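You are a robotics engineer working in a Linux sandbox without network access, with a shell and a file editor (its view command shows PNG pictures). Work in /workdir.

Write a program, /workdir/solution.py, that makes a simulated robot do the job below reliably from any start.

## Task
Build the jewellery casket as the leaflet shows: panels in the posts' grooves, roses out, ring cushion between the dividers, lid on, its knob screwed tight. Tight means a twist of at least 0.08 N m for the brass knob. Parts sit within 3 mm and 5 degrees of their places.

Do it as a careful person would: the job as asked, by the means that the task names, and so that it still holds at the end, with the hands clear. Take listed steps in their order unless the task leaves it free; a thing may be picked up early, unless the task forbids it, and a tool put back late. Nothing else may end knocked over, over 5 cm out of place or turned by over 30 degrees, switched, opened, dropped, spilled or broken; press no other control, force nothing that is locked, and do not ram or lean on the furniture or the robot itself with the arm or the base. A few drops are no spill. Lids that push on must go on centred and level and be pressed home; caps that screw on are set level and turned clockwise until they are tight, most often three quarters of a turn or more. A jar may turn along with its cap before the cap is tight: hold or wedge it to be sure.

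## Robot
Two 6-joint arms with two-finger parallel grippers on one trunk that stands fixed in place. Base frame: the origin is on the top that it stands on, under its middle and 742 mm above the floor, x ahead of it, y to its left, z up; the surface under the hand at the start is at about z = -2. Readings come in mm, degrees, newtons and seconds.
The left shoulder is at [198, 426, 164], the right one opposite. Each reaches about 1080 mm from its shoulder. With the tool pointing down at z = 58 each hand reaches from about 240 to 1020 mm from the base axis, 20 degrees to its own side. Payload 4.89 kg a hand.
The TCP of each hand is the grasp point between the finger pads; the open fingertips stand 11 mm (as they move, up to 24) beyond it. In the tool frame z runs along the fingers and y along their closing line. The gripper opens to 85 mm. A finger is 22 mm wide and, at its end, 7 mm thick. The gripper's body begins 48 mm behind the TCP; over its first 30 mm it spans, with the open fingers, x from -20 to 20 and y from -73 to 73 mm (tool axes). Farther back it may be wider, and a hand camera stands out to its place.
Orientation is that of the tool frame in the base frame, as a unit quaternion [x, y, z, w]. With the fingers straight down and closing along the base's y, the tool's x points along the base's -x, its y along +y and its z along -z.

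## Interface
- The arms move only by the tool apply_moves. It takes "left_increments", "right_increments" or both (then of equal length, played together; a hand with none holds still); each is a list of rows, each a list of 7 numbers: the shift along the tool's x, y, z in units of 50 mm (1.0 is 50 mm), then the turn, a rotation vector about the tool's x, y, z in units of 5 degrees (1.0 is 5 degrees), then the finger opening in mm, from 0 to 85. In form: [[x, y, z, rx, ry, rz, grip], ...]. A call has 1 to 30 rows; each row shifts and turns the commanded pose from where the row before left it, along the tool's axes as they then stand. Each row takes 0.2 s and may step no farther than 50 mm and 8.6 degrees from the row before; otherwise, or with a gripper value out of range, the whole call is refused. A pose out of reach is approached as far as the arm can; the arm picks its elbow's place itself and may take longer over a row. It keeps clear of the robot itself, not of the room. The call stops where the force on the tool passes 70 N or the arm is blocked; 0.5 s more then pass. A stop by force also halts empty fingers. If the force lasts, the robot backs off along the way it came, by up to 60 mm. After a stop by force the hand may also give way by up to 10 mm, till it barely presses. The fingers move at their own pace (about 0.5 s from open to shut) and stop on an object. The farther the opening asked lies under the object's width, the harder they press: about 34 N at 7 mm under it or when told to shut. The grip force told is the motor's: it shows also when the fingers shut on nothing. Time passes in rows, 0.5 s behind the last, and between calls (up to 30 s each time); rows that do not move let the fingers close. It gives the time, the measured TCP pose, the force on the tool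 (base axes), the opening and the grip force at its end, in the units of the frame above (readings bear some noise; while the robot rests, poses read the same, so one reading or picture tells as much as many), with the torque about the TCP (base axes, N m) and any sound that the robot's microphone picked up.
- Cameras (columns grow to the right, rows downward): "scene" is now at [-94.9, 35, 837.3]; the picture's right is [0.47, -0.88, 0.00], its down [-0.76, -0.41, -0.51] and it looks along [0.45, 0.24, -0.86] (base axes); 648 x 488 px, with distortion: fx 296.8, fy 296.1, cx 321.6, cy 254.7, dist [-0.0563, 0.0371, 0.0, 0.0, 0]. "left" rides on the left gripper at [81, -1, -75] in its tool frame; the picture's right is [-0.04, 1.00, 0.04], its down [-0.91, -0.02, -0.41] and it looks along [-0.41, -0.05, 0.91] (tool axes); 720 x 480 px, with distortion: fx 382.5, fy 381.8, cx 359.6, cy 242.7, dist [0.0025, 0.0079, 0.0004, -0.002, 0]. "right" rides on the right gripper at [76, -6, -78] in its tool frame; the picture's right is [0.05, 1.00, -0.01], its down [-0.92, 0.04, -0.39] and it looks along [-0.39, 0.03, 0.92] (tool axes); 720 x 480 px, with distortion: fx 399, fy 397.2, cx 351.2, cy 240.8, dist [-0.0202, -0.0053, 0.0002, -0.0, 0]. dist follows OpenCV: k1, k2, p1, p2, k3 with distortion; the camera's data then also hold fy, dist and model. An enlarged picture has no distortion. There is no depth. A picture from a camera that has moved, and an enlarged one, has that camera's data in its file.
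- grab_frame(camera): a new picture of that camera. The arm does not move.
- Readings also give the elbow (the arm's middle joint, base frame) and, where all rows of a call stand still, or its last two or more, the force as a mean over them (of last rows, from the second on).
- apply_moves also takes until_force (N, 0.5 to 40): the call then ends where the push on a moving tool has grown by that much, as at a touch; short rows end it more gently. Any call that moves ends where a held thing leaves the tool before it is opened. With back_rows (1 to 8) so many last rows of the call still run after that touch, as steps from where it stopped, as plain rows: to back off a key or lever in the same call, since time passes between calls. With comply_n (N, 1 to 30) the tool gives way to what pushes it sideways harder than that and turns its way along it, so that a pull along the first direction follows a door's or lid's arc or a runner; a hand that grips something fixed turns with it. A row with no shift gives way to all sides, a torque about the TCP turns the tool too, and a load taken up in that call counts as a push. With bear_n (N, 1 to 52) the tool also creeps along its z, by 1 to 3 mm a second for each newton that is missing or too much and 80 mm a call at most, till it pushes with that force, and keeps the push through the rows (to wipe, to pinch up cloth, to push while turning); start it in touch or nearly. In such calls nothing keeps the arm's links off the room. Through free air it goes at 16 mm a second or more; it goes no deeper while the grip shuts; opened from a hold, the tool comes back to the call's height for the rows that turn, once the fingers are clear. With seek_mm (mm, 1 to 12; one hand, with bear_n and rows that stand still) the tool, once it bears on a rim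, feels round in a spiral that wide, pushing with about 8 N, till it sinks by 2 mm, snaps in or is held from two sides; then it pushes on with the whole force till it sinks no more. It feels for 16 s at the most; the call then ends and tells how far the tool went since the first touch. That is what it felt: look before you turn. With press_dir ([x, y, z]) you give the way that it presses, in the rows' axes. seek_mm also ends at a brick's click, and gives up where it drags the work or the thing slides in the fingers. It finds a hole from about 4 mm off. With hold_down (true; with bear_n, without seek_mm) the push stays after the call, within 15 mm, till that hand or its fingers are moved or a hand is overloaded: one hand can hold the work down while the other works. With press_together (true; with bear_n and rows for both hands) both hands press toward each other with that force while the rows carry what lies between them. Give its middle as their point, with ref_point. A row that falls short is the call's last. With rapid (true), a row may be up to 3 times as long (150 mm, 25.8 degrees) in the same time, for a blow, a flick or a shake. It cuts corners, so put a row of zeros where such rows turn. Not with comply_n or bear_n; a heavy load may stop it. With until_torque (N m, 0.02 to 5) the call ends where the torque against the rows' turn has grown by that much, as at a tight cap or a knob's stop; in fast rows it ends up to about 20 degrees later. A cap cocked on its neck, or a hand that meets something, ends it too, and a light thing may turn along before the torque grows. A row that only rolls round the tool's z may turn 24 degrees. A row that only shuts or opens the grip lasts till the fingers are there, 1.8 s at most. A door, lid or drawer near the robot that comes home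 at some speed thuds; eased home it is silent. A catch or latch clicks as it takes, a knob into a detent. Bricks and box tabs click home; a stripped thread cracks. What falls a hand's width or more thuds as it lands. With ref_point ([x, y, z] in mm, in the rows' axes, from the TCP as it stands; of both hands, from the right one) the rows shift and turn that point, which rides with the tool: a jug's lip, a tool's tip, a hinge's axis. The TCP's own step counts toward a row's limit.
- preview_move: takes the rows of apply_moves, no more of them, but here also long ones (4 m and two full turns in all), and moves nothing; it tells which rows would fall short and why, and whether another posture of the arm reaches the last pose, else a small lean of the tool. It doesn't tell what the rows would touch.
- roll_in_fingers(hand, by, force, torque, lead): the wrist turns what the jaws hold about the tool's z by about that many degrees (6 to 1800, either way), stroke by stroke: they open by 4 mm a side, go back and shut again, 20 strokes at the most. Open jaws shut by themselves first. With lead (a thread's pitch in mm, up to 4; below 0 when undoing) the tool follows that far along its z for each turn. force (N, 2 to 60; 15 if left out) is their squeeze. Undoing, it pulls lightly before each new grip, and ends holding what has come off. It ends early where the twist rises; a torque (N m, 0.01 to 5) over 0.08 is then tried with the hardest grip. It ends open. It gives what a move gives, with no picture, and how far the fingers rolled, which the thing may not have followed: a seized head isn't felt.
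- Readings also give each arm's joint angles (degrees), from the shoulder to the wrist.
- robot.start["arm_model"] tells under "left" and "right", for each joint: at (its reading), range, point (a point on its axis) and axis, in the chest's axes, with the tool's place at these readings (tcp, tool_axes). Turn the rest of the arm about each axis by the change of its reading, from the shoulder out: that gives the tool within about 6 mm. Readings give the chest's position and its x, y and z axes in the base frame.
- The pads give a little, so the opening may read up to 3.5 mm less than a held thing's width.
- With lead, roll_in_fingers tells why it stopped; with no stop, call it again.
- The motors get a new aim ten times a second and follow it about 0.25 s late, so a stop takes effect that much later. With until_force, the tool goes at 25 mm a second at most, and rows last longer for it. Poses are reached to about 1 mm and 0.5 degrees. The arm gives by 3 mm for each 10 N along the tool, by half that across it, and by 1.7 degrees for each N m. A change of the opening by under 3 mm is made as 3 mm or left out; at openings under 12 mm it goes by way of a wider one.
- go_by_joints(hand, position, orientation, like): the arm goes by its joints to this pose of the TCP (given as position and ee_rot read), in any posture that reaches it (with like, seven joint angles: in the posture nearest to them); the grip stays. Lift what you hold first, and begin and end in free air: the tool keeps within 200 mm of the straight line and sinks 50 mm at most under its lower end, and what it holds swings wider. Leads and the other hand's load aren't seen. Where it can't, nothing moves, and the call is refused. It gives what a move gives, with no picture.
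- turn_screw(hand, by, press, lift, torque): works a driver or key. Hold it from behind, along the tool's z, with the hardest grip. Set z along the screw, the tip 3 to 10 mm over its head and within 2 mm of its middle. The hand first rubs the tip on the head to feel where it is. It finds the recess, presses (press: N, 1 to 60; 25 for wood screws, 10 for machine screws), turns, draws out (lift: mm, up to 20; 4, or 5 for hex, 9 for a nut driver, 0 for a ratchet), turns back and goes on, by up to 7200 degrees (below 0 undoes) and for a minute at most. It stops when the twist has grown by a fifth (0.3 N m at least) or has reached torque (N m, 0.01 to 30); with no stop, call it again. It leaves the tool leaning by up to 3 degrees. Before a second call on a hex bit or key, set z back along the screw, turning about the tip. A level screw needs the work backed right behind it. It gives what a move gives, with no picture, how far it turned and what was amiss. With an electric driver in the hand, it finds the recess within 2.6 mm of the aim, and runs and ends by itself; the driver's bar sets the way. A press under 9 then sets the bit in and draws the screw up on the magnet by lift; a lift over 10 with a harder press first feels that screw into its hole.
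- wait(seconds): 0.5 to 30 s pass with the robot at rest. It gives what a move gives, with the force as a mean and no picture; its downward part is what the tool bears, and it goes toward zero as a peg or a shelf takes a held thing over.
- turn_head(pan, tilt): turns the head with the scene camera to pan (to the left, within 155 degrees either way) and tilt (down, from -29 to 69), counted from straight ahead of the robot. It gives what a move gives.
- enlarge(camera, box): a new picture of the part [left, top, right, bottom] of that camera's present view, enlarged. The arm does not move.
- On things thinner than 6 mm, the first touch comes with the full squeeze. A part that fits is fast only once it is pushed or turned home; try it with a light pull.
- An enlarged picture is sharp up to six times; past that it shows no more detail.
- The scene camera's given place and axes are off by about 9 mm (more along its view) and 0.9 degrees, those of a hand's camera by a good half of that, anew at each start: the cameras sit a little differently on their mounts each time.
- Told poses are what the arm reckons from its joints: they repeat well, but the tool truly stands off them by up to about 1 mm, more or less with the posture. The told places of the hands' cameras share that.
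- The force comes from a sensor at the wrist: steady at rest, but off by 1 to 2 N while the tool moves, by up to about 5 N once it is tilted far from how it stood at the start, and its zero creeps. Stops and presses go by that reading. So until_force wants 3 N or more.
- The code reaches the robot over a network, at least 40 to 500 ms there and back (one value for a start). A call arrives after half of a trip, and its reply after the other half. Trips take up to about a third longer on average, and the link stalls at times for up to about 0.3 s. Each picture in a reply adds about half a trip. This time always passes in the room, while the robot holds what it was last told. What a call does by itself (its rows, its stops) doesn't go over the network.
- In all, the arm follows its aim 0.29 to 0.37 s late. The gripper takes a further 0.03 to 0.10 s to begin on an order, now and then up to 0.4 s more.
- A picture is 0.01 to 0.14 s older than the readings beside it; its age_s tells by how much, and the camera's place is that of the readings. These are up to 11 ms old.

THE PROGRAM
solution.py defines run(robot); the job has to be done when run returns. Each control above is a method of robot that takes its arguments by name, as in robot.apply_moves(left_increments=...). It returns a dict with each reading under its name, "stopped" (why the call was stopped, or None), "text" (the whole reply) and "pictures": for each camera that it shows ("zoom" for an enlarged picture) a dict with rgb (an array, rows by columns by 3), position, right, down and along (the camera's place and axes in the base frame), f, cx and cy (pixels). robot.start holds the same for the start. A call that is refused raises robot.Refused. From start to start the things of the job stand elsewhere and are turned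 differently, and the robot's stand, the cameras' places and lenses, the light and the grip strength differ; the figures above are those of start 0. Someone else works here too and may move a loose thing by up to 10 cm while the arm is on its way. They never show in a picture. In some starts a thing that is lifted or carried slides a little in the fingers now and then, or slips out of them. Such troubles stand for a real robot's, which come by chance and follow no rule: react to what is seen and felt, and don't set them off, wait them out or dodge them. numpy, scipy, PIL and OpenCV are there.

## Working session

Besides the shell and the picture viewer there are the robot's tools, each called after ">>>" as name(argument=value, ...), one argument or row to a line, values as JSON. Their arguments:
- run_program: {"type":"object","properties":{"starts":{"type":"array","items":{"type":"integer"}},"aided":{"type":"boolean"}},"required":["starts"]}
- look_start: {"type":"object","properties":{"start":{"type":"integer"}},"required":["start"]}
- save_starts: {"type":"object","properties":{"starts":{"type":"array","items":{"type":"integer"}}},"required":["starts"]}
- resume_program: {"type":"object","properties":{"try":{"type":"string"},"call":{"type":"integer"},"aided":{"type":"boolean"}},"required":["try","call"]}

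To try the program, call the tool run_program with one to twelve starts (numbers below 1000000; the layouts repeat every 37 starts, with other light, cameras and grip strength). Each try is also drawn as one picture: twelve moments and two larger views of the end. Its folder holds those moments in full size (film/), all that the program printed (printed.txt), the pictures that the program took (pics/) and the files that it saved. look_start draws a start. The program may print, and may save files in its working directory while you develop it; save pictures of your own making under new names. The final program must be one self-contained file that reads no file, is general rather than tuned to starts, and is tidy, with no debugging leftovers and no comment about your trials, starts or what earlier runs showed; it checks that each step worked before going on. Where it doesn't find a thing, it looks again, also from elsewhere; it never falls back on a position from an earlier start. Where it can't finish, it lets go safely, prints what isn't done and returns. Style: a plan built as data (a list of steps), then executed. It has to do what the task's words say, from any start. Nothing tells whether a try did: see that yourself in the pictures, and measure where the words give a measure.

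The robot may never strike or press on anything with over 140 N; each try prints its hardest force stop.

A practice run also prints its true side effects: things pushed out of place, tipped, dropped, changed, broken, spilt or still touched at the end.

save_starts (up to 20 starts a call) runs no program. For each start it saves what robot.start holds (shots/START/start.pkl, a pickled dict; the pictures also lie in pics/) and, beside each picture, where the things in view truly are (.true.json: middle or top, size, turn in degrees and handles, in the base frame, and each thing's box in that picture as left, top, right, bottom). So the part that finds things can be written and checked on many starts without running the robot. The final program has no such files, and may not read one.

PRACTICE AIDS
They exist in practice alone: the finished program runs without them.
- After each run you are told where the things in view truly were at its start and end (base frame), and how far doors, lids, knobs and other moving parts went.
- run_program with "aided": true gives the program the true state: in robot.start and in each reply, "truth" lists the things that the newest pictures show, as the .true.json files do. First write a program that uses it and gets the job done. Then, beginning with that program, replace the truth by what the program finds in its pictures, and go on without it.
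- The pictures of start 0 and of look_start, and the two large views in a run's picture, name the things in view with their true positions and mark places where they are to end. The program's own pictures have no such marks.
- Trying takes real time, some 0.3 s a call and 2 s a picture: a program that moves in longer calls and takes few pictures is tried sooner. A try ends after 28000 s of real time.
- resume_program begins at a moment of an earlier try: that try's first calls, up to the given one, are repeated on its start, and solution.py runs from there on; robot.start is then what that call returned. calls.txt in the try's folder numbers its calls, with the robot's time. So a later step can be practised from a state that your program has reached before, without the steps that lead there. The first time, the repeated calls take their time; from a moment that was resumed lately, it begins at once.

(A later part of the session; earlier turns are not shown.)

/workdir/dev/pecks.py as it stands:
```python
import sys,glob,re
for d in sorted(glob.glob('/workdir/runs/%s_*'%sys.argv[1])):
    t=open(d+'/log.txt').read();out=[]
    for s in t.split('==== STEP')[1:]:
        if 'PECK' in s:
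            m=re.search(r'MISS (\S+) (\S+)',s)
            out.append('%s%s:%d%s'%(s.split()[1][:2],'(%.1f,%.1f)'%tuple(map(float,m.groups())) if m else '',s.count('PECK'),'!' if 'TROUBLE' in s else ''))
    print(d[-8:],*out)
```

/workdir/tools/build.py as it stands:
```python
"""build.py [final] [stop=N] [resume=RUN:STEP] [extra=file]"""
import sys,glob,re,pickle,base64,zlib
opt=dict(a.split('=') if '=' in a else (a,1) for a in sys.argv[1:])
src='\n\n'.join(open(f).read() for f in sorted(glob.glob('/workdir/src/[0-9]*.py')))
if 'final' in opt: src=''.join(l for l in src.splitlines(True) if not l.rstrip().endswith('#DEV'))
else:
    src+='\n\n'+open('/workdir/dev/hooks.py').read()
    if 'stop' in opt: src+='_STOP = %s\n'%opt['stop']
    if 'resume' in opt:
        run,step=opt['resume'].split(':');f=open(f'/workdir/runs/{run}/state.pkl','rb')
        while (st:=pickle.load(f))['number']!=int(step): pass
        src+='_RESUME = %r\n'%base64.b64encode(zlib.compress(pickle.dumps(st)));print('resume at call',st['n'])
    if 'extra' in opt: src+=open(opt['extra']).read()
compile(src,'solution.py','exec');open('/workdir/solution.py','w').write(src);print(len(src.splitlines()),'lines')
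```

```bash
cd /workdir && python dev/pecks.py 032 | tail -60; cat runs/032_start235/printed.txt | tail -20
```

```text
start232 po:2 po:1 po:1 po:1 lo:1 lo:1 sh:1 sh:1 di:1 di:1 cu:1 li:1 kn:1
start233 po:1 po:1 po:1 po:1 lo:1 lo:1 sh:1 sh:1 di:1 di:1 cu:1 li:1 kn:1
start234 po:1 po:1 po:1 po:1 lo:1 lo:2 sh:1 sh:1 di:1 di:1 cu:1 li:1 kn:1
start235 po:1 po:1 po:1 po:1 lo:1 lo:1 sh:1 sh:14! sh:1 di:1 di:1 cu:1 li:1 kn:1
start236 po:1 po:1 po:1 po:1 lo:1 lo:1 sh:1 sh:1 di:1 di:1 cu:1 li:1 kn:1
start237 po:1 po:1 po:1 po:1 lo:1 lo:1 sh:1 sh:1 di:1 di:1 cu:1 li:1 kn:1
start238 po:1 po:1 po:1 po:1 lo:1 lo:1 sh:1 sh:1 di:1 di:1 cu:1 li:1 kn:1
start239 po:1 po:1 po:1 po:1 lo:1 lo:1 sh:1 sh:1 di:1 di:1 cu:1 li:1 kn:1
start240 po:1 po:1 po:1 po:1 lo:1 lo:1 sh:1 sh:1 di:1 di:1 cu:1 li:1 kn:1
start241 po:1 po:1 po:1 po:1 lo:1 lo:2 sh:1 sh:1 di:1 di:1 cu:1 li:1 kn:1
start242 po:1 po:1 po:1 po:1 lo:1 lo:1 sh:1 sh:1 di:1 di:1 cu:1 li:1 kn:1
start243 po:1 po:1 po:1 po:1 lo:1 lo:1 sh:1 sh:1 di:1 di:1 cu:1 li:1 kn:1
slide the short panels into the grooves, roses out: the short panel does not find its seat
The casket is built.
```

```bash
cd /workdir && grep -n "short panel" runs/032_start235/log.txt | head -40; wc -l runs/032_start235/log.txt
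```

```text
52:[101 126] standing short panel match 0.59 fit 0.80 cover 1.00 (493.2 525.8 2.6 yaw -135.3 tilt 0.0)
53:[101 126] standing short panel match 0.42 fit 0.26 cover 0.90 (220.7 -62.6 1.5 yaw -43.0 tilt 0.0)
54:[101 126] standing short panel match 0.39 fit 0.81 cover 1.00 (521.6 484.5 2.6 yaw -102.0 tilt 0.3)
64:[101 126] survey ['lid', 'cushion', 'post', 'post', 'post', 'post', 'long panel', 'long panel', 'short panel', 'short panel', 'divider', 'divider', 'knob']
288:[552 653] ==== PLAN 7 slide the short panels into the grooves, roses out
289:[552 653] ==== STEP 8 short panel
290:[556 653] MOVE short panel (493.2 525.8 2.6 yaw -135.3 tilt 0.0) pitch 0 cost 1.4 (388.1 215.9 19.0 yaw 134.7 tilt 0.0) True
294:[573 674] measure short panel 0.88 0.81 [-0.6   0.37  0.15  0.15 -0.03 -0.11] (493.9 526.0 1.6 yaw -135.4 tilt 0.1)
296:[573 674] measure short panel 0.96 0.96 [ 0.02 -0.24  0.    0.01 -0.02  0.02] (493.7 526.1 1.6 yaw -135.4 tilt 0.2)
303:[585 704] measure short panel 0.93 0.93 [ 0.26 -0.22 -0.    0.   -0.    0.  ] (391.8 220.0 77.2 yaw 134.4 tilt 0.1)
313:[604 739] measure short panel 0.92 0.91 [-0.98  0.02 -0.41 -0.2  -0.03 -0.  ] (389.0 215.6 18.6 yaw 134.7 tilt 0.2)
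316:[604 739] INSPECT short panel [-0.96 -0.45 -0.34 -0.19 -0.02 -0.09]
317:[604 739] ==== STEP 9 short panel
318:[607 739] MOVE short panel (521.6 484.5 2.6 yaw -102.0 tilt 0.3) pitch 0 cost 1.9 (495.6 322.6 19.1 yaw -45.2 tilt 0.1) True
322:[624 757] measure short panel 0.85 0.71 [-0.3   0.59 -0.13 -0.02  0.    0.06] (522.2 484.7 1.3 yaw -102.0 tilt 0.0)
324:[624 757] measure short panel 0.77 0.77 [ 0.07  0.12 -0.   -0.   -0.01  0.02] (522.3 484.6 1.3 yaw -102.0 tilt 0.0)
331:[636 785] measure short panel 0.97 0.97 [ 0.51  0.23 -0.   -0.   -0.    0.  ] (493.5 319.7 77.5 yaw -45.1 tilt 0.2)
389:[711 964] TROUBLE the short panel does not find its seat 
401:[768 1036] recheck short panel 0.81 0.81 [-0.38  0.12  1.19  0.38 -0.29 -0.  ]
412:[768 1036] reseat short panel 0.85
413:[768 1036] survey ['lid', 'cushion', 'short panel', 'divider', 'divider', 'knob']
414:[768 1036] ==== STEP 11 short panel
415:[772 1036] MOVE short panel (581.0 322.4 2.7 yaw -15.4 tilt 0.5) pitch 0 cost 1.5 (495.2 322.4 19.5 yaw -45.2 tilt 0.0) True
419:[789 1062] measure short panel 0.97 0.94 [-0.32 -0.11  0.06  0.03  0.02  0.02] (580.6 322.4 1.5 yaw -15.3 tilt 0.0)
421:[789 1062] measure short panel 0.96 0.96 [ 0.2  -0.    0.01  0.   -0.01  0.02] (580.8 322.4 1.5 yaw -15.3 tilt 0.0)
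428:[801 1089] measure short panel 0.98 0.98 [ 0.28 -0.24  0.   -0.    0.    0.01] (492.7 318.8 78.0 yaw -45.6 tilt 0.3)
438:[818 1120] measure short panel 0.84 0.77 [-0.28 -2.85 -0.43 -4.02  0.05  0.05] (493.4 321.1 19.1 yaw -45.2 tilt 4.0)
441:[818 1120] INSPECT short panel [ 0.13 -2.22 -0.44 -4.03  0.04 -0.05]
525:[976 1369] measure short panel 0.85 0.81 [ 0.23  0.16  0.01 -0.1  -0.   -0.12] (388.0 215.6 19.0 yaw 134.5 tilt 0.3)
526:[976 1369] measure short panel 0.75 0.73 [-0.11  0.2   0.    0.01  0.01  0.2 ] (493.5 321.1 19.0 yaw -45.1 tilt 4.0)
580 runs/032_start235/log.txt
```

```bash
cd /workdir && python tools/build.py final && sed -n 1,760p solution.py
```

```text
2213 lines
"""Builds the jewellery casket as its leaflet shows.

The hand camera is first calibrated on the lid's inlay. The parts are then found in a survey of
the work board, measured closely by fitting their edges, and put in place one by one under
force guard. PLAN lists the steps; each is checked by touch and by sight before the next.
Lengths are in mm, angles in degrees, poses are 4 x 4 matrices in the base frame.
"""
import itertools
from dataclasses import dataclass
from functools import cache, cached_property

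import cv2
import numpy as np
from scipy import ndimage
from scipy.optimize import least_squares
from scipy.spatial.transform import Rotation

X, Y, Z = np.eye(3)
SQUARE = np.array([[1.0, 1.0], [-1.0, 1.0], [-1.0, -1.0], [1.0, -1.0]])
CUBE = np.array(list(itertools.product((-1.0, 1.0), repeat=3)))


class Trouble(Exception):
    """A step did not go as it should; the step is tried anew after a fresh look."""


# ---------------------------------------------------------------------------- geometry

def shift(x=0.0, y=0.0, z=0.0):
    pose = np.eye(4)
    pose[:3, 3] = x, y, z
    return pose


def turn(axis, degrees=1.0):
    pose = np.eye(4)
    pose[:3, :3] = cv2.Rodrigues(np.radians(np.asarray(axis, float) * degrees))[0]
    return pose


def motion(six):
    """The pose for a shift and a rotation vector."""
    return shift(*six[:3]) @ turn(six[3:6])


def six_of(pose):
    return np.r_[pose[:3, 3], Rotation.from_matrix(pose[:3, :3]).as_rotvec(degrees=True)]


def trued(pose):
    """The pose rid of rounding errors."""
    return motion(six_of(pose))


def frame(origin, z_axis, x_hint):
    """The pose at origin with this z axis, and its x axis as near to x_hint as can be."""
    z_axis = unit(z_axis)
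    y_axis = unit(np.cross(z_axis, x_hint))
    pose = shift(*origin)
    pose[:3, :3] = np.column_stack([np.cross(y_axis, z_axis), y_axis, z_axis])
    return pose


def inverse(pose):
    back = np.eye(4)
    back[:3, :3] = pose[:3, :3].T
    back[:3, 3] = -pose[:3, 3] @ pose[:3, :3]
    return back


def carry(pose, points):
    return np.asarray(points, float) @ pose[:3, :3].T + pose[:3, 3]


def length(vectors):
    return np.linalg.norm(vectors, axis=-1)


def unit(vectors):
    vectors = np.asarray(vectors, float)
    return vectors / np.maximum(length(vectors), 1e-9)[..., None]


def dot(a, b):
    return (a * b).sum(-1)


def heading(vector):
    return np.degrees(np.arctan2(vector[1], vector[0]))


def angle_between(a, b):
    return np.degrees(np.arccos(np.clip(dot(unit(a), unit(b)), -1, 1)))


def wrapped(degrees):
    return (degrees + 180) % 360 - 180


def apart(a, b):
    """Distance and angle between two poses."""
    six = six_of(inverse(a) @ b)
    return length(six[:3]), length(six[3:])


def raised(pose, height):
    return shift(z=height) @ pose


def twisted(pose, pivot, degrees):
    """The pose turned about the upright line through the pivot."""
    return shift(*pivot) @ turn(Z, degrees) @ shift(*-pivot) @ pose


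def pointing_down(position, yaw):
    """The tool pose with the fingers straight down and the tool's x at this heading."""
    return shift(*position) @ turn(Z, yaw) @ turn(X, 180)


@dataclass
class Box:
    pose: np.ndarray
    half: np.ndarray

    @staticmethod
    def between(a, b):
        a, b = np.asarray(a, float), np.asarray(b, float)
        return Box(shift(*(a + b) / 2), np.abs(b - a) / 2)

    def moved(self, pose):
        return Box(pose @ self.pose, self.half)

    def grown(self, margin):
        return Box(self.pose, self.half + margin)

    def corners(self):
        return carry(self.pose, CUBE * self.half)

    def skin(self, step):
        """Points spread over the surface."""
        axes = [np.linspace(-1, 1, int(np.ceil(2 * half / step)) + 1) for half in self.half]
        grid = np.stack(np.meshgrid(*axes), -1).reshape(-1, 3)
        return carry(self.pose, grid[np.abs(grid).max(1) > 0.999] * self.half)

    def distance(self, points):
        """Distance of points from the surface, below zero inside."""
        out = np.abs(carry(inverse(self.pose), points)) - self.half
        return length(np.maximum(out, 0)) + np.minimum(out.max(-1), 0)

    def hides(self, eye, points):
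        """Which of the points have this box between them and the eye."""
        back = inverse(self.pose)
        eye = carry(back, eye)
        rays = carry(back, points) - eye
        rays[rays == 0] = 1e-9
        low, high = (-self.half - eye) / rays, (self.half - eye) / rays
        enter, leave = np.minimum(low, high).max(-1), np.maximum(low, high).min(-1)
        return (enter < leave) & (enter < 1) & (leave > 0)


def clearance(points, boxes, enough=15.0):
    """The least distance of the points from the boxes, capped at enough."""
    middle = (points.min(0) + points.max(0)) / 2
    radius = length(points - middle).max()
    near = [box for box in boxes if box.distance(middle) < radius + enough]
    return min([enough] + [box.distance(points).min() for box in near])


# ---------------------------------------------------------------------------- the kit
# The parts' proportions; the kit's true size is measured as one scale factor.
# Each part's frame lies in the middle of its foot, z up as it stands in the casket.

SIZE = {
    "plinth": (199.0, 143.0, 24.6),
    "post": (17.8, 17.8, 62.6),
    "long panel": (148.0, 3.87, 49.5),
    "short panel": (92.6, 3.87, 49.5),
    "divider": (96.9, 3.87, 33.7),
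    "cushion": (36.6, 95.0, 29.5),
    "lid": (190.7, 135.0, 13.9),
    "knob": (23.8, 23.8, 25.7),
}
PANELS = ("long panel", "short panel")
BOARDS = PANELS + ("divider",)
TENON, TENON_LENGTH = 10.0, 13.0
GROOVE, GROOVE_DEPTH = 4.9, 4.4
DECK, DECK_SIZE = 18.3, (192.6, 137.0)
SOCKET, SOCKET_AT = 11.0, (79.47, 51.63)
PAD_EDGES, PAD_HALF_WIDTH = (19.66, 24.07, 69.76), 48.3
LID_PLUG, INLAY, STUD, STUD_LENGTH = 5.9, (169.44, 59.98), 4.8, 7.9
LID_REST = 9.9
KNOB_PROFILE = ((15.8, 0), (10.0, 5.0), (11.0, 10.0), (23.8, 11.8), (23.8, 22.5), (17.8, 25.7))    # diameter, height

# The work board, in the frame in which the plinth lies on it: +y runs toward the leaflet.
BOARD, BOARD_MIDDLE, BOARD_THICKNESS = (675.0, 308.0), (0.0, -39.7), 9.0
HOLDERS = [(x, -144.0) for x in (-77.4, -25.8, 25.8, 77.4)]
SLOTS = [(x, -154.2 + 45.75 * n) for x in (-260.2, -196.9) for n in range(6)]
FITTINGS = (    # x, y, width, depth, height
    [(x, y, 27.5, 27.5, 13.5) for x, y in HOLDERS]
    + [(x, y + side, 11.5, 9.0, 10.0) for x, y in SLOTS for side in (-6.8, 6.8)]
    + [(x, 29.0, 8.0, 79.0, LID_REST) for x in (175.0, 274.0)])

ANY, DARKER, PALER = range(3)    # how the picture changes outward across an edge


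class Shape:
    """A part as solid boxes and as points along its edges."""

    def __init__(self, scale):
        self.scale = scale
        self.boxes = []
        self.edges = np.zeros((0, 17))

    def box(self, a, b):
        self.boxes.append(Box.between(np.multiply(a, self.scale), np.multiply(b, self.scale)))

    def add(self, shape, pose):
        edges = shape.edges.copy()
        edges[:, :15] = (edges[:, :15].reshape(-1, 3) @ pose[:3, :3].T).reshape(-1, 15)
        edges[:, :3] += pose[:3, 3]
        self.edges = np.vstack([self.edges, edges])
        self.boxes += [box.moved(pose) for box in shape.boxes]

    def edge(self, a, b, face, other, radius, step, change=ANY, outward=None):
        """An edge from a to b between two faces with these normals, rounded by radius."""
        a, b = np.asarray(a, float), np.asarray(b, float)
        span = length(b - a)
        trim = min(radius + 0.8, span / 2) / span
        at = np.linspace(trim, 1 - trim, int(np.ceil(span * (1 - 2 * trim) / step)) + 1)
        outward = other if outward is None else outward
        rest = np.r_[unit(b - a), face, other, outward, radius * self.scale, change]
        rows = [np.r_[(a + (b - a) * t) * self.scale, rest] for t in at]
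        self.edges = np.vstack([self.edges, rows])

    def rim(self, corners, z, face, radius, step, change=ANY, flat=False):
        """The edges round a level polygon; what lies left of its run is inside."""
        for a, b in zip(corners, np.roll(corners, -1, 0)):
            side = unit([b[1] - a[1], a[0] - b[0], 0])
            self.edge([*a, z], [*b, z], face, face if flat else side, radius, step, change, side)

    def prism(self, corners, low, high, radius, step):
        corners = np.asarray(corners, float)
        self.rim(corners, high, Z, radius, step)
        self.rim(corners, low, -Z, radius, step)
        runs = np.roll(corners, -1, 0) - corners
        sides = unit(np.c_[runs[:, 1], -runs[:, 0], np.zeros(len(runs))])
        for corner, before, after in zip(corners, np.roll(sides, 1, 0), sides):
            if np.cross(before, after)[2] > 0:
                self.edge([*corner, low], [*corner, high], before, after, radius, 2 * step)

    def block(self, width, depth, low, high, radius, step):
        self.box((-width / 2, -depth / 2, low), (width / 2, depth / 2, high))
        self.prism(SQUARE * (width / 2, depth / 2), low, high, radius, step)

    def ring(self, diameter, z, upper, lower):
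        """A circular edge between two faces whose normals rise by these angles."""
        for degrees in range(0, 360, 10):
            out, along = turn(Z, degrees)[:3, :2].T
            faces = [out * np.cos(rise) + Z * np.sin(rise) for rise in np.radians([upper, lower])]
            point = out * diameter / 2 + Z * z
            self.edge(point - along / 2, point + along / 2, *faces, 0, 1)


def post_shape(shape):
    """The grooves open toward +x and +y."""
    half, top = SIZE["post"][0] / 2, SIZE["post"][2]
    lip, floor = GROOVE / 2, half - GROOVE_DEPTH
    shape.prism([(-half, -half), (half, -half), (half, -lip), (floor, -lip), (floor, lip),
                 (half, lip), (half, half), (lip, half), (lip, floor), (-lip, floor),
                 (-lip, half), (-half, half)], TENON_LENGTH, top, 0.4, 1.5)
    for a, b in (((-half, -half), (floor, floor)), ((-half, -half), (half, -lip)),
                 ((-half, -half), (-lip, half)), ((lip, lip), (half, half))):
        shape.box((*a, TENON_LENGTH), (*b, top))
    shape.block(TENON, TENON, 0, TENON_LENGTH + 1, 0.8, 1.5)


def plinth_shape(shape):
    width, depth, top = SIZE["plinth"]
    deck = np.divide(DECK_SIZE, 2)
    shape.box((-width / 2, -depth / 2, 0), (width / 2, depth / 2, 5))
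    shape.box((*-deck, 0), (*deck, DECK))
    for corner in SQUARE:
        shape.rim(corner * SOCKET_AT + SQUARE[::-1] * SOCKET / 2, DECK, Z, 0.4, 2, DARKER)
    inner, near, far = PAD_EDGES
    for a, b in ((-far, -near), (-inner, inner), (near, far)):
        shape.box((a, -PAD_HALF_WIDTH, DECK), (b, PAD_HALF_WIDTH, top))
        shape.rim(SQUARE * ((b - a) / 2, PAD_HALF_WIDTH) + ((a + b) / 2, 0), top, Z, 1.0, 4, PALER)


def lid_shape(shape):
    width, depth, top = SIZE["lid"]
    shape.block(width, depth, LID_PLUG, top, 2.0, 8)
    plug = np.subtract(SOCKET_AT, 3)
    shape.box((*-plug, 0), (*plug, LID_PLUG))
    shape.box((-STUD / 2, -STUD / 2, top), (STUD / 2, STUD / 2, top + STUD_LENGTH))
    shape.rim(SQUARE * INLAY / 2, top, Z, 0, 2, DARKER, flat=True)


def knob_shape(shape):
    profile = np.divide(KNOB_PROFILE, (2, 1))
    rises = [-90] + [heading((up, -out)) for out, up in np.diff(profile, axis=0)] + [90]
    for (radius, z), lower, upper in zip(profile, rises, rises[1:]):
        if upper > lower:
            shape.ring(2 * radius, z, upper, lower)
    for (a, low), (b, high), rise in zip(profile, profile[1:], rises[1:]):
        for x, y in np.multiply(((0.46, 0.19), (0.35, 0.35), (0.19, 0.46)), a + b):
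            shape.box((-x, -y, low), (x, y, high))
        for degrees in range(0, 360, 20):
            faces = [(turn(Z, degrees + aside) @ turn(Y, -rise))[:3, 0] for aside in (-10, 10)]
            shape.edge(*carry(turn(Z, degrees), [(a, 0, low), (b, 0, high)]), *faces, 1.0, 1.0)


def shape_of(kind, scale):
    shape = Shape(scale)
    special = {"post": post_shape, "plinth": plinth_shape, "lid": lid_shape, "knob": knob_shape}
    if kind in special:
        special[kind](shape)
    else:
        width, depth, top = SIZE[kind]
        shape.block(width, depth, 0, top, 4.0 if kind == "cushion" else 0.4, 3)
    return shape


def seats_of(kind, scale):
    """The places of a kind of part on the plinth, each as the list of poses that are right for it.

    A panel's roses face its +y."""
    x, y = np.multiply(SOCKET_AT, scale)
    deck, walls = DECK * scale, (DECK + SIZE["post"][2] - TENON_LENGTH) * scale
    if kind == "post":
        return [[shift(i * x, j * y, deck - TENON_LENGTH * scale) @ turn(Z, 180 + 90 * n)]
                for n, (i, j) in enumerate(SQUARE)]
    if kind == "long panel":
        return [[turn(Z, yaw) @ shift(0, y, deck)] for yaw in (0, 180)]
    if kind == "short panel":
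        return [[turn(Z, yaw) @ shift(0, x, deck)] for yaw in (90, 270)]
    slot = (PAD_EDGES[0] + PAD_EDGES[1]) / 2 * scale
    spots = {"divider": [shift(-slot, 0, deck) @ turn(Z, 90), shift(slot, 0, deck) @ turn(Z, 90)],
             "cushion": [shift(z=SIZE["plinth"][2] * scale)],
             "lid": [shift(z=walls - LID_PLUG * scale)],
             "knob": [shift(z=walls + (SIZE["lid"][2] - LID_PLUG) * scale)]}[kind]
    return [[spot @ turn(Z, yaw) for yaw in range(0, 360, 30 if kind == "knob" else 180)]
            for spot in spots]


@dataclass(eq=False)
class Part:
    kind: str
    shape: Shape
    pose: np.ndarray
    roses: float = 0.0    # how clearly a panel's roses have been seen on its +y face

    @property
    def size(self):
        return np.multiply(SIZE[self.kind], self.shape.scale)

    @property
    def middle(self):
        return carry(self.pose, Z * self.size[2] / 2)

    @property
    def top(self):
        return carry(self.pose, Z * self.size[2])

    @property
    def tilt(self):
        return angle_between(self.pose[:3, 2], Z)

    @property
    def fallen(self):
        """Whether it has to be stood up before it can be put in; the lid may be taken as it leans."""
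        return self.tilt > 8 and self.kind != "lid"

    @property
    def body(self):
        """The part without tenon or plug, in its own frame."""
        low = {"post": TENON_LENGTH, "lid": LID_PLUG, "knob": KNOB_PROFILE[3][1]}.get(self.kind, 0) * self.shape.scale
        return Box.between((*-self.size[:2] / 2, low), self.size * (0.5, 0.5, 1))

    def at(self, pose):
        return Part(self.kind, self.shape, pose)

    def boxes(self):
        return [box.moved(self.pose) for box in self.shape.boxes]

    def hull(self):
        return Box(self.pose @ shift(z=self.size[2] / 2), self.size / 2)


# ---------------------------------------------------------------------------- the gripper

def tip_reach(opening):
    """How far the fingertips stand beyond the TCP: the fingers swing on 57 mm links."""
    return np.sqrt(57.0 ** 2 - (opening / 2 - 5.5) ** 2) - 33.0


def finger_boxes(opening):
    tip, gap = tip_reach(opening), opening / 2
< truncated lines 400-450 >
... + self.centre

    def on_level(self, pixels, z):
        """Where the rays through these pixels meet the level plane at z."""
        pixels = np.asarray(pixels, float).reshape(-1, 1, 2)
        flat = cv2.undistortPoints(pixels, self.matrix, self.dist)[:, 0]
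        rays = np.c_[flat, np.ones(len(flat))] @ self.pose[:3, :3].T
        return self.eye + rays * (z - self.eye[2]) / rays[:, 2:]

    def frames(self, points, border=4):
        pixels = self.project(points)
        return ((pixels > border) & (pixels < self.size - 1 - border)).all(-1)

    def shows(self, points, boxes=()):
        """Which points are in the picture and hidden neither by the fingers nor by the boxes."""
        seen, eye = self.frames(points), self.eye
        for box in [finger.grown(np.array([1.0, 0.3, 1.0])) for finger in self.fingers()] + list(boxes):
            if seen.any():
                seen[seen] = ~box.hides(eye, points[seen])
        return seen

    def colours(self, points):
        """The picture's colours at an array of points."""
        pixels = self.project(points).astype(np.float32)
        rows = pixels.reshape(len(pixels), -1, 2)
        found = cv2.remap(self.rgb, rows, None, cv2.INTER_LINEAR, borderMode=cv2.BORDER_REPLICATE)
        return found.reshape(*pixels.shape[:-1], 3).astype(np.float32)

    def covered(self, boxes):
        """The mask of the pixels that these boxes cover."""
        mask = np.zeros(self.rgb.shape[:2], np.uint8)
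        for box in boxes:
            cv2.fillConvexPoly(mask, cv2.convexHull(np.round(self.project(box.corners())).astype(np.int32)), 1)
        return mask > 0

    @cached_property
    def tones(self):
        """The picture's tones, counted from those of the blue work board."""
        tones = tones_of(cv2.GaussianBlur(self.rgb.astype(np.float32), (0, 0), 0.8))
        some = tones[::4, ::4].reshape(-1, 3)
        bluest = np.argsort(some[:, 1] - some[:, 2])[len(some) // 40:len(some) // 14]
        return tones - np.median(some[bluest], 0)


def tones_of(rgb):
    """Brightness, redness and blueness, as logarithms: shade changes only the first."""
    red, green, blue = np.moveaxis(np.log(rgb + 10.0), -1, 0)
    return np.stack([(red + green + blue) / 3, red - green, blue - green], -1)


@dataclass
class Lens:
    """Where a hand camera is told to sit on the tool, and how it truly stands off that."""
    mount: np.ndarray
    correction: np.ndarray


# ---------------------------------------------------------------------------- edge fitting

def outline(part, view, others):
    """The part's edge points that the view shows, with the direction along and across each."""
    edges, rotation = part.shape.edges, part.pose[:3, :3].T
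    points = carry(part.pose, edges[:, :3])
    along, face, other, outward = (edges[:, i:i + 3] @ rotation for i in (3, 6, 9, 12))
    radius, change = edges[:, 15:16], edges[:, 16]
    sight = unit(view.eye - points)
    across = unit(np.cross(along, sight))
    front, other_front = dot(face, sight) > 0, dot(other, sight) > 0
    crease = (front & other_front)[:, None]
    across *= np.where(dot(across, np.where(crease, outward, face + other)) < 0, -1, 1)[:, None]
    keep = (front | other_front) & (np.abs(dot(along, sight)) < 0.97)
    keep &= ~crease[:, 0] | (radius[:, 0] < 0.9)
    blockers = [box.grown(-0.1) for box in part.boxes()] + list(others)
    keep[keep] = view.shows((points + 0.5 * sight)[keep], blockers)
    points = points + radius * (np.where(crease, unit(face + other), across) - face - other)
    return points[keep], along[keep], across[keep], change[keep]


class Profiles:
    """How sharply one picture changes on short lines across a part's expected edges."""

    def __init__(self, part, view, others, reach):
        self.points, along, self.across, change = outline(part, view, others)
        self.count = len(self.points)
        if not self.count:
            return
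        self.pixel = np.median((self.points - view.eye) @ view.pose[:3, 2]) / view.focal[0]
        self.step = max(self.pixel / 2, 0.06)
        steps = int(np.ceil(reach / self.step)) + 6
        self.offsets = np.arange(-steps, steps + 1) * self.step
        lines = self.points[:, None] + self.across[:, None] * self.offsets[:, None]
        spread = np.linspace(-1, 1, 5)[:, None] * max(0.7, 1.5 * self.pixel)
        tones = tones_of(view.colours(lines[:, :, None] + along[:, None, None] * spread).mean(2))
        slope = ndimage.gaussian_filter1d(tones, 1.5, axis=1, order=1) * 6
        self.strength = np.select([change[:, None] == DARKER, change[:, None] == PALER],
                                  [-slope[..., 0], -slope[..., 0] - 1.5 * slope[..., 2]],
                                  length(slope * (1.0, 1.6, 1.0)))

    def peaks(self, expected, window):
        """The offset and strength of the best edge near the expected offset on each line."""
        s = self.strength
        crest = (s[:, 1:-1] >= s[:, :-2]) & (s[:, 1:-1] > s[:, 2:]) & (s[:, 1:-1] > 0.06)
        nearness = np.exp(-0.5 * ((self.offsets[1:-1] - expected[:, None]) / max(window, self.pixel)) ** 2)
        best = (crest * np.minimum(s[:, 1:-1], 0.7) * nearness).argmax(1)
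        rows = np.arange(self.count)
        before, peak, after = s[rows, best], s[rows, best + 1], s[rows, best + 2]
        between = np.clip((before - after) / (2 * (before - 2 * peak + after) - 1e-9), -0.5, 0.5)
        return self.offsets[best + 1] + between * self.step, peak * crest[rows, best]

    def expected(self, change):
        return dot(carry(change, self.points) - self.points, self.across)

    def agreement(self, change):
        """For each line, how clear an edge lies just where the moved part would have it: 0 to 1."""
        expected = self.expected(change)
        found, strength = self.peaks(expected, 0.4)
        miss = (found - expected) / max(0.3, 0.7 * self.pixel)
        return np.clip(strength / 0.2, 0, 1) * np.exp(-0.5 * miss ** 2)


@dataclass
class Fit:
    pose: np.ndarray
    score: float      # the share of the expected edges that the pictures bear out
    worst: float      # that share in the poorest picture
    ends: float       # that share among the edges that tell where the part lies along its length

    def __lt__(self, other):
        return self.score < other.score


def fit_edges(part, views, others, slack, windows=(1.5, 0.8, 0.4), anchor=None):
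    """Moves the part's pose till its edges lie on those in the views.

    slack tells how far the pose may be off the anchor, as six_of does, about the part's middle."""
    to_middle = shift(z=part.size[2] / 2)
    anchor = (part.pose if anchor is None else anchor) @ to_middle
    stiffness = np.diag(1 / np.square(slack))
    lines, change = [], np.eye(4)
    for window in windows:
        part = part.at(change @ part.pose)
        lines = [Profiles(part, view, others, 2 * window) for view in views]
        lines = [line for line in lines if line.count]
        if not lines:
            return Fit(part.pose, 0.0, 0.0, 0.0)
        start = middle = part.pose @ to_middle
        change = np.eye(4)
        for narrowing in (1.0, 1.0, 0.7, 0.5, 0.4):
            normal, pull = stiffness.copy(), -stiffness @ six_of(inverse(anchor) @ middle)
            for line in lines:
                expected = line.expected(change)
                found, strength = line.peaks(expected, window * max(narrowing, 0.7))
                noise = np.hypot(0.1, 0.4 * line.pixel)
                miss = found - expected
                weight = np.clip(strength / 0.4, 0, 1) ** 2 / (4 * noise ** 2)
                weight /= (1 + (miss / max(window * narrowing, 2 * noise)) ** 2) ** 2
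                across = line.across @ middle[:3, :3]
                rows = np.c_[across, np.radians(np.cross(carry(inverse(start), line.points), across))]
                normal += rows.T @ (rows * weight[:, None])
                pull += rows.T @ (miss * weight)
            middle = middle @ motion(np.linalg.solve(normal, pull))
            change = middle @ inverse(start)
    agreements = [line.agreement(change) for line in lines]
    score = np.concatenate(agreements).mean()
    worst = min([score] + [each.mean() for each in agreements if len(each) > 20])
    telling = np.concatenate([line.across @ part.pose[:3, part.size.argmax()] for line in lines]) ** 2
    ends = (telling @ np.concatenate(agreements) + score) / (telling.sum() + 1)
    return Fit(trued(change @ part.pose), score, worst, ends)


# ---------------------------------------------------------------------------- finding things

UPRIGHT = (4, 4, 1.5, 0.3, 0.3, 8)    # slack of a part that stands on the board
LEVEL = (2, 2, 0.05, 0.02, 0.02, 0.5)    # of the plinth
SEATED = (2, 2, 0.05, 0.1, 0.1, 3)       # of a part in its seat
ANY_WAY = (4, 4, 4, 8, 8, 8)


def ramp(values, low, high):
    return np.clip((values - low) / (high - low), 0, 1)


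def reddish(tones):
    return ramp(tones[..., 1], 0.14, 0.34)


def deep_red(tones):
    return ramp(tones[..., 1], 0.28, 0.44)


def wooden(tones):
    return deep_red(tones) * ramp(tones[..., 2], -0.1, -0.22)


def blue_or_red(tones):
    return np.maximum(ramp(tones[..., 2] - tones[..., 1], -0.26, -0.14), deep_red(tones) / 2)


def unlike_board(tones):
    return ramp(length(tones * (0.25, 1, 1)), 0.14, 0.3)


def brassy(tones):
    return ramp(tones[..., 1], 0.08, 0.18) * ramp(tones[..., 2], -0.42, -0.58)


class Chart:
    """A level grid onto which pictures are laid, so that what lies at its height comes out sharp."""

    def __init__(self, pose, size, cell=1.0):
        self.cell = cell
        self.cells = tuple(int(side / cell) for side in size)
        self.pose = pose @ shift(-size[0] / 2, -size[1] / 2)

    def lay(self, view, image, z):
        """Lays an image that is rid of distortion onto the grid at height z."""
        plane = (inverse(view.pose) @ self.pose @ shift(z=z))[:3, [0, 1, 3]] * (self.cell, self.cell, 1)
        return cv2.warpPerspective(image, view.matrix @ plane, self.cells,
                                   flags=cv2.INTER_LINEAR | cv2.WARP_INVERSE_MAP)

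    def cut(self, views, colour, z, known=()):
        """How much of a colour the views agree on at height z, leaving out the known boxes."""
        total = 0
        for view in views:
            free = 1.0 - view.covered([box.grown(1.0) for box in view.fingers() + list(known)])
            image = np.dstack([colour(view.tones) * free, free]).astype(np.float32)
            total = total + self.lay(view, cv2.undistort(image, view.matrix, view.dist), z)
        return total[..., 0] / np.maximum(total[..., 1], min(len(views), 1.5))

    def spot(self, column, row, yaw=0.0):
        return self.pose @ shift(column * self.cell, row * self.cell) @ turn(Z, yaw)

    def matches(self, field, size, border, yaws, most=8):
        """The best places of a rectangle that is high in the field, with a low border."""
        radius = int((length(np.divide(size, 2) + border) + 1) / self.cell)
        x, y = np.meshgrid(*[np.arange(-radius, radius + 1) * self.cell] * 2)
        best, best_yaw = np.full(field.shape, -9.0), np.zeros(field.shape)
        for yaw in yaws:
            c, s = turn(Z, yaw)[:2, 0]
            outside = np.maximum(np.abs(c * x + s * y) - size[0] / 2, np.abs(c * y - s * x) - size[1] / 2)
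            inner = ramp(outside, self.cell / 2, -self.cell / 2)
            ring = ramp(outside - border, self.cell / 2, -self.cell / 2) - inner
            kernel = (inner / inner.sum() - ring / ring.sum()).astype(np.float32)
            score = cv2.filter2D(field, -1, kernel, borderType=cv2.BORDER_CONSTANT)
            best_yaw[score > best] = yaw
            best = np.maximum(best, score)
        found = []
        for _ in range(most):
            row, column = np.unravel_index(best.argmax(), best.shape)
            found.append((best[row, column], self.spot(column, row, best_yaw[row, column])))
            cv2.circle(best, (int(column), int(row)), int(12 / self.cell), -9.0, -1)
        return found


def find_board(view):
    """Roughly, the pose of the blue work board's middle, or None."""
    chart = Chart(shift(*view.eye[:2], BOARD_THICKNESS / 2), (1300, 1300), 8.0)
    score, pose = chart.matches(chart.cut([view], blue_or_red, 0), BOARD, 24, range(-90, 90, 2), 1)[0]
    return pose if score > 0.3 else None


def find_lid(chart, views, scale, known):
    """The lid's pose, by its pale inlay in red wood, or None. The chart lies at the lid's foot."""
    field = chart.cut(views, deep_red, SIZE["lid"][2] * scale, known)
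    score, pose = chart.matches(-field, np.multiply(INLAY, scale), 9, range(0, 180, 3), 1)[0]
    return pose if score > 0.35 else None


def find_plinth(chart, views, scale):
    """The plinth's pose, by the wood round its lining, or None. The chart lies at the plinth's foot."""
    field = chart.cut(views, wooden, (DECK + 3) * scale)
    size = np.multiply((PAD_EDGES[2], PAD_HALF_WIDTH), 2 * scale)
    score, pose = chart.matches(-field, size, 15, range(-90, 90, 2), 1)[0]
    return pose if score > 0.35 else None


def nearest(views, point, count=7):
    return sorted(views, key=lambda view: length(view.eye - point))[:count]


def colour_at(points, views, colour):
    """How much of the colour the views show at each of the points."""
    total, count = np.zeros((2, len(points)))
    for view in views:
        seen = view.shows(points)
        columns, rows = np.round(view.project(points[seen])).astype(int).T
        total[seen] += colour(view.tones[rows, columns])
        count += seen
    return total / np.maximum(count, 1)


def top_colour(part, views, colour):
    """How much of the colour the views show on the part's top, in its poorest fifth."""
    size = part.size
    long_side = (X, Y)[int(size[1] > size[0])] * size * (0.5 if part.kind in ("post", "knob") else 0.95)
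    points = carry(part.pose, np.linspace(-0.5, 0.5, 25)[:, None] * long_side + Z * (size[2] - 0.5))
    return colour_at(points, views, colour).reshape(5, 5).mean(1).min()


def rose_side(part, views, others):
    """Above zero if the panel's +y face is the one mottled with roses, and not the plain lining.

    One good view counts about one; what the sun bleaches counts nothing."""
    size, evidence = part.size, 0.0
    x, z = np.meshgrid(np.arange(10 - size[0] / 2, size[0] / 2 - 10), np.arange(12, size[2] - 12))
    for side, view in itertools.product((1, -1), views):
        points = carry(part.pose, np.dstack([x, np.full(x.shape, side * (size[1] / 2 + 0.2)), z]))
        colours, facing = view.colours(points), unit(view.eye - points) @ part.pose[:3, 1] * side > 0.2
        seen = ndimage.minimum_filter(facing & view.shows(points, others) & (colours.max(-1) < 225), 5)
        if seen.mean() > 0.1:
            pink = tones_of(colours)[..., 1:].sum(-1) * seen
            fine, broad = (ndimage.gaussian_filter(pink, blur)[seen] / ndimage.gaussian_filter(1.0 * seen, blur)[seen]
```

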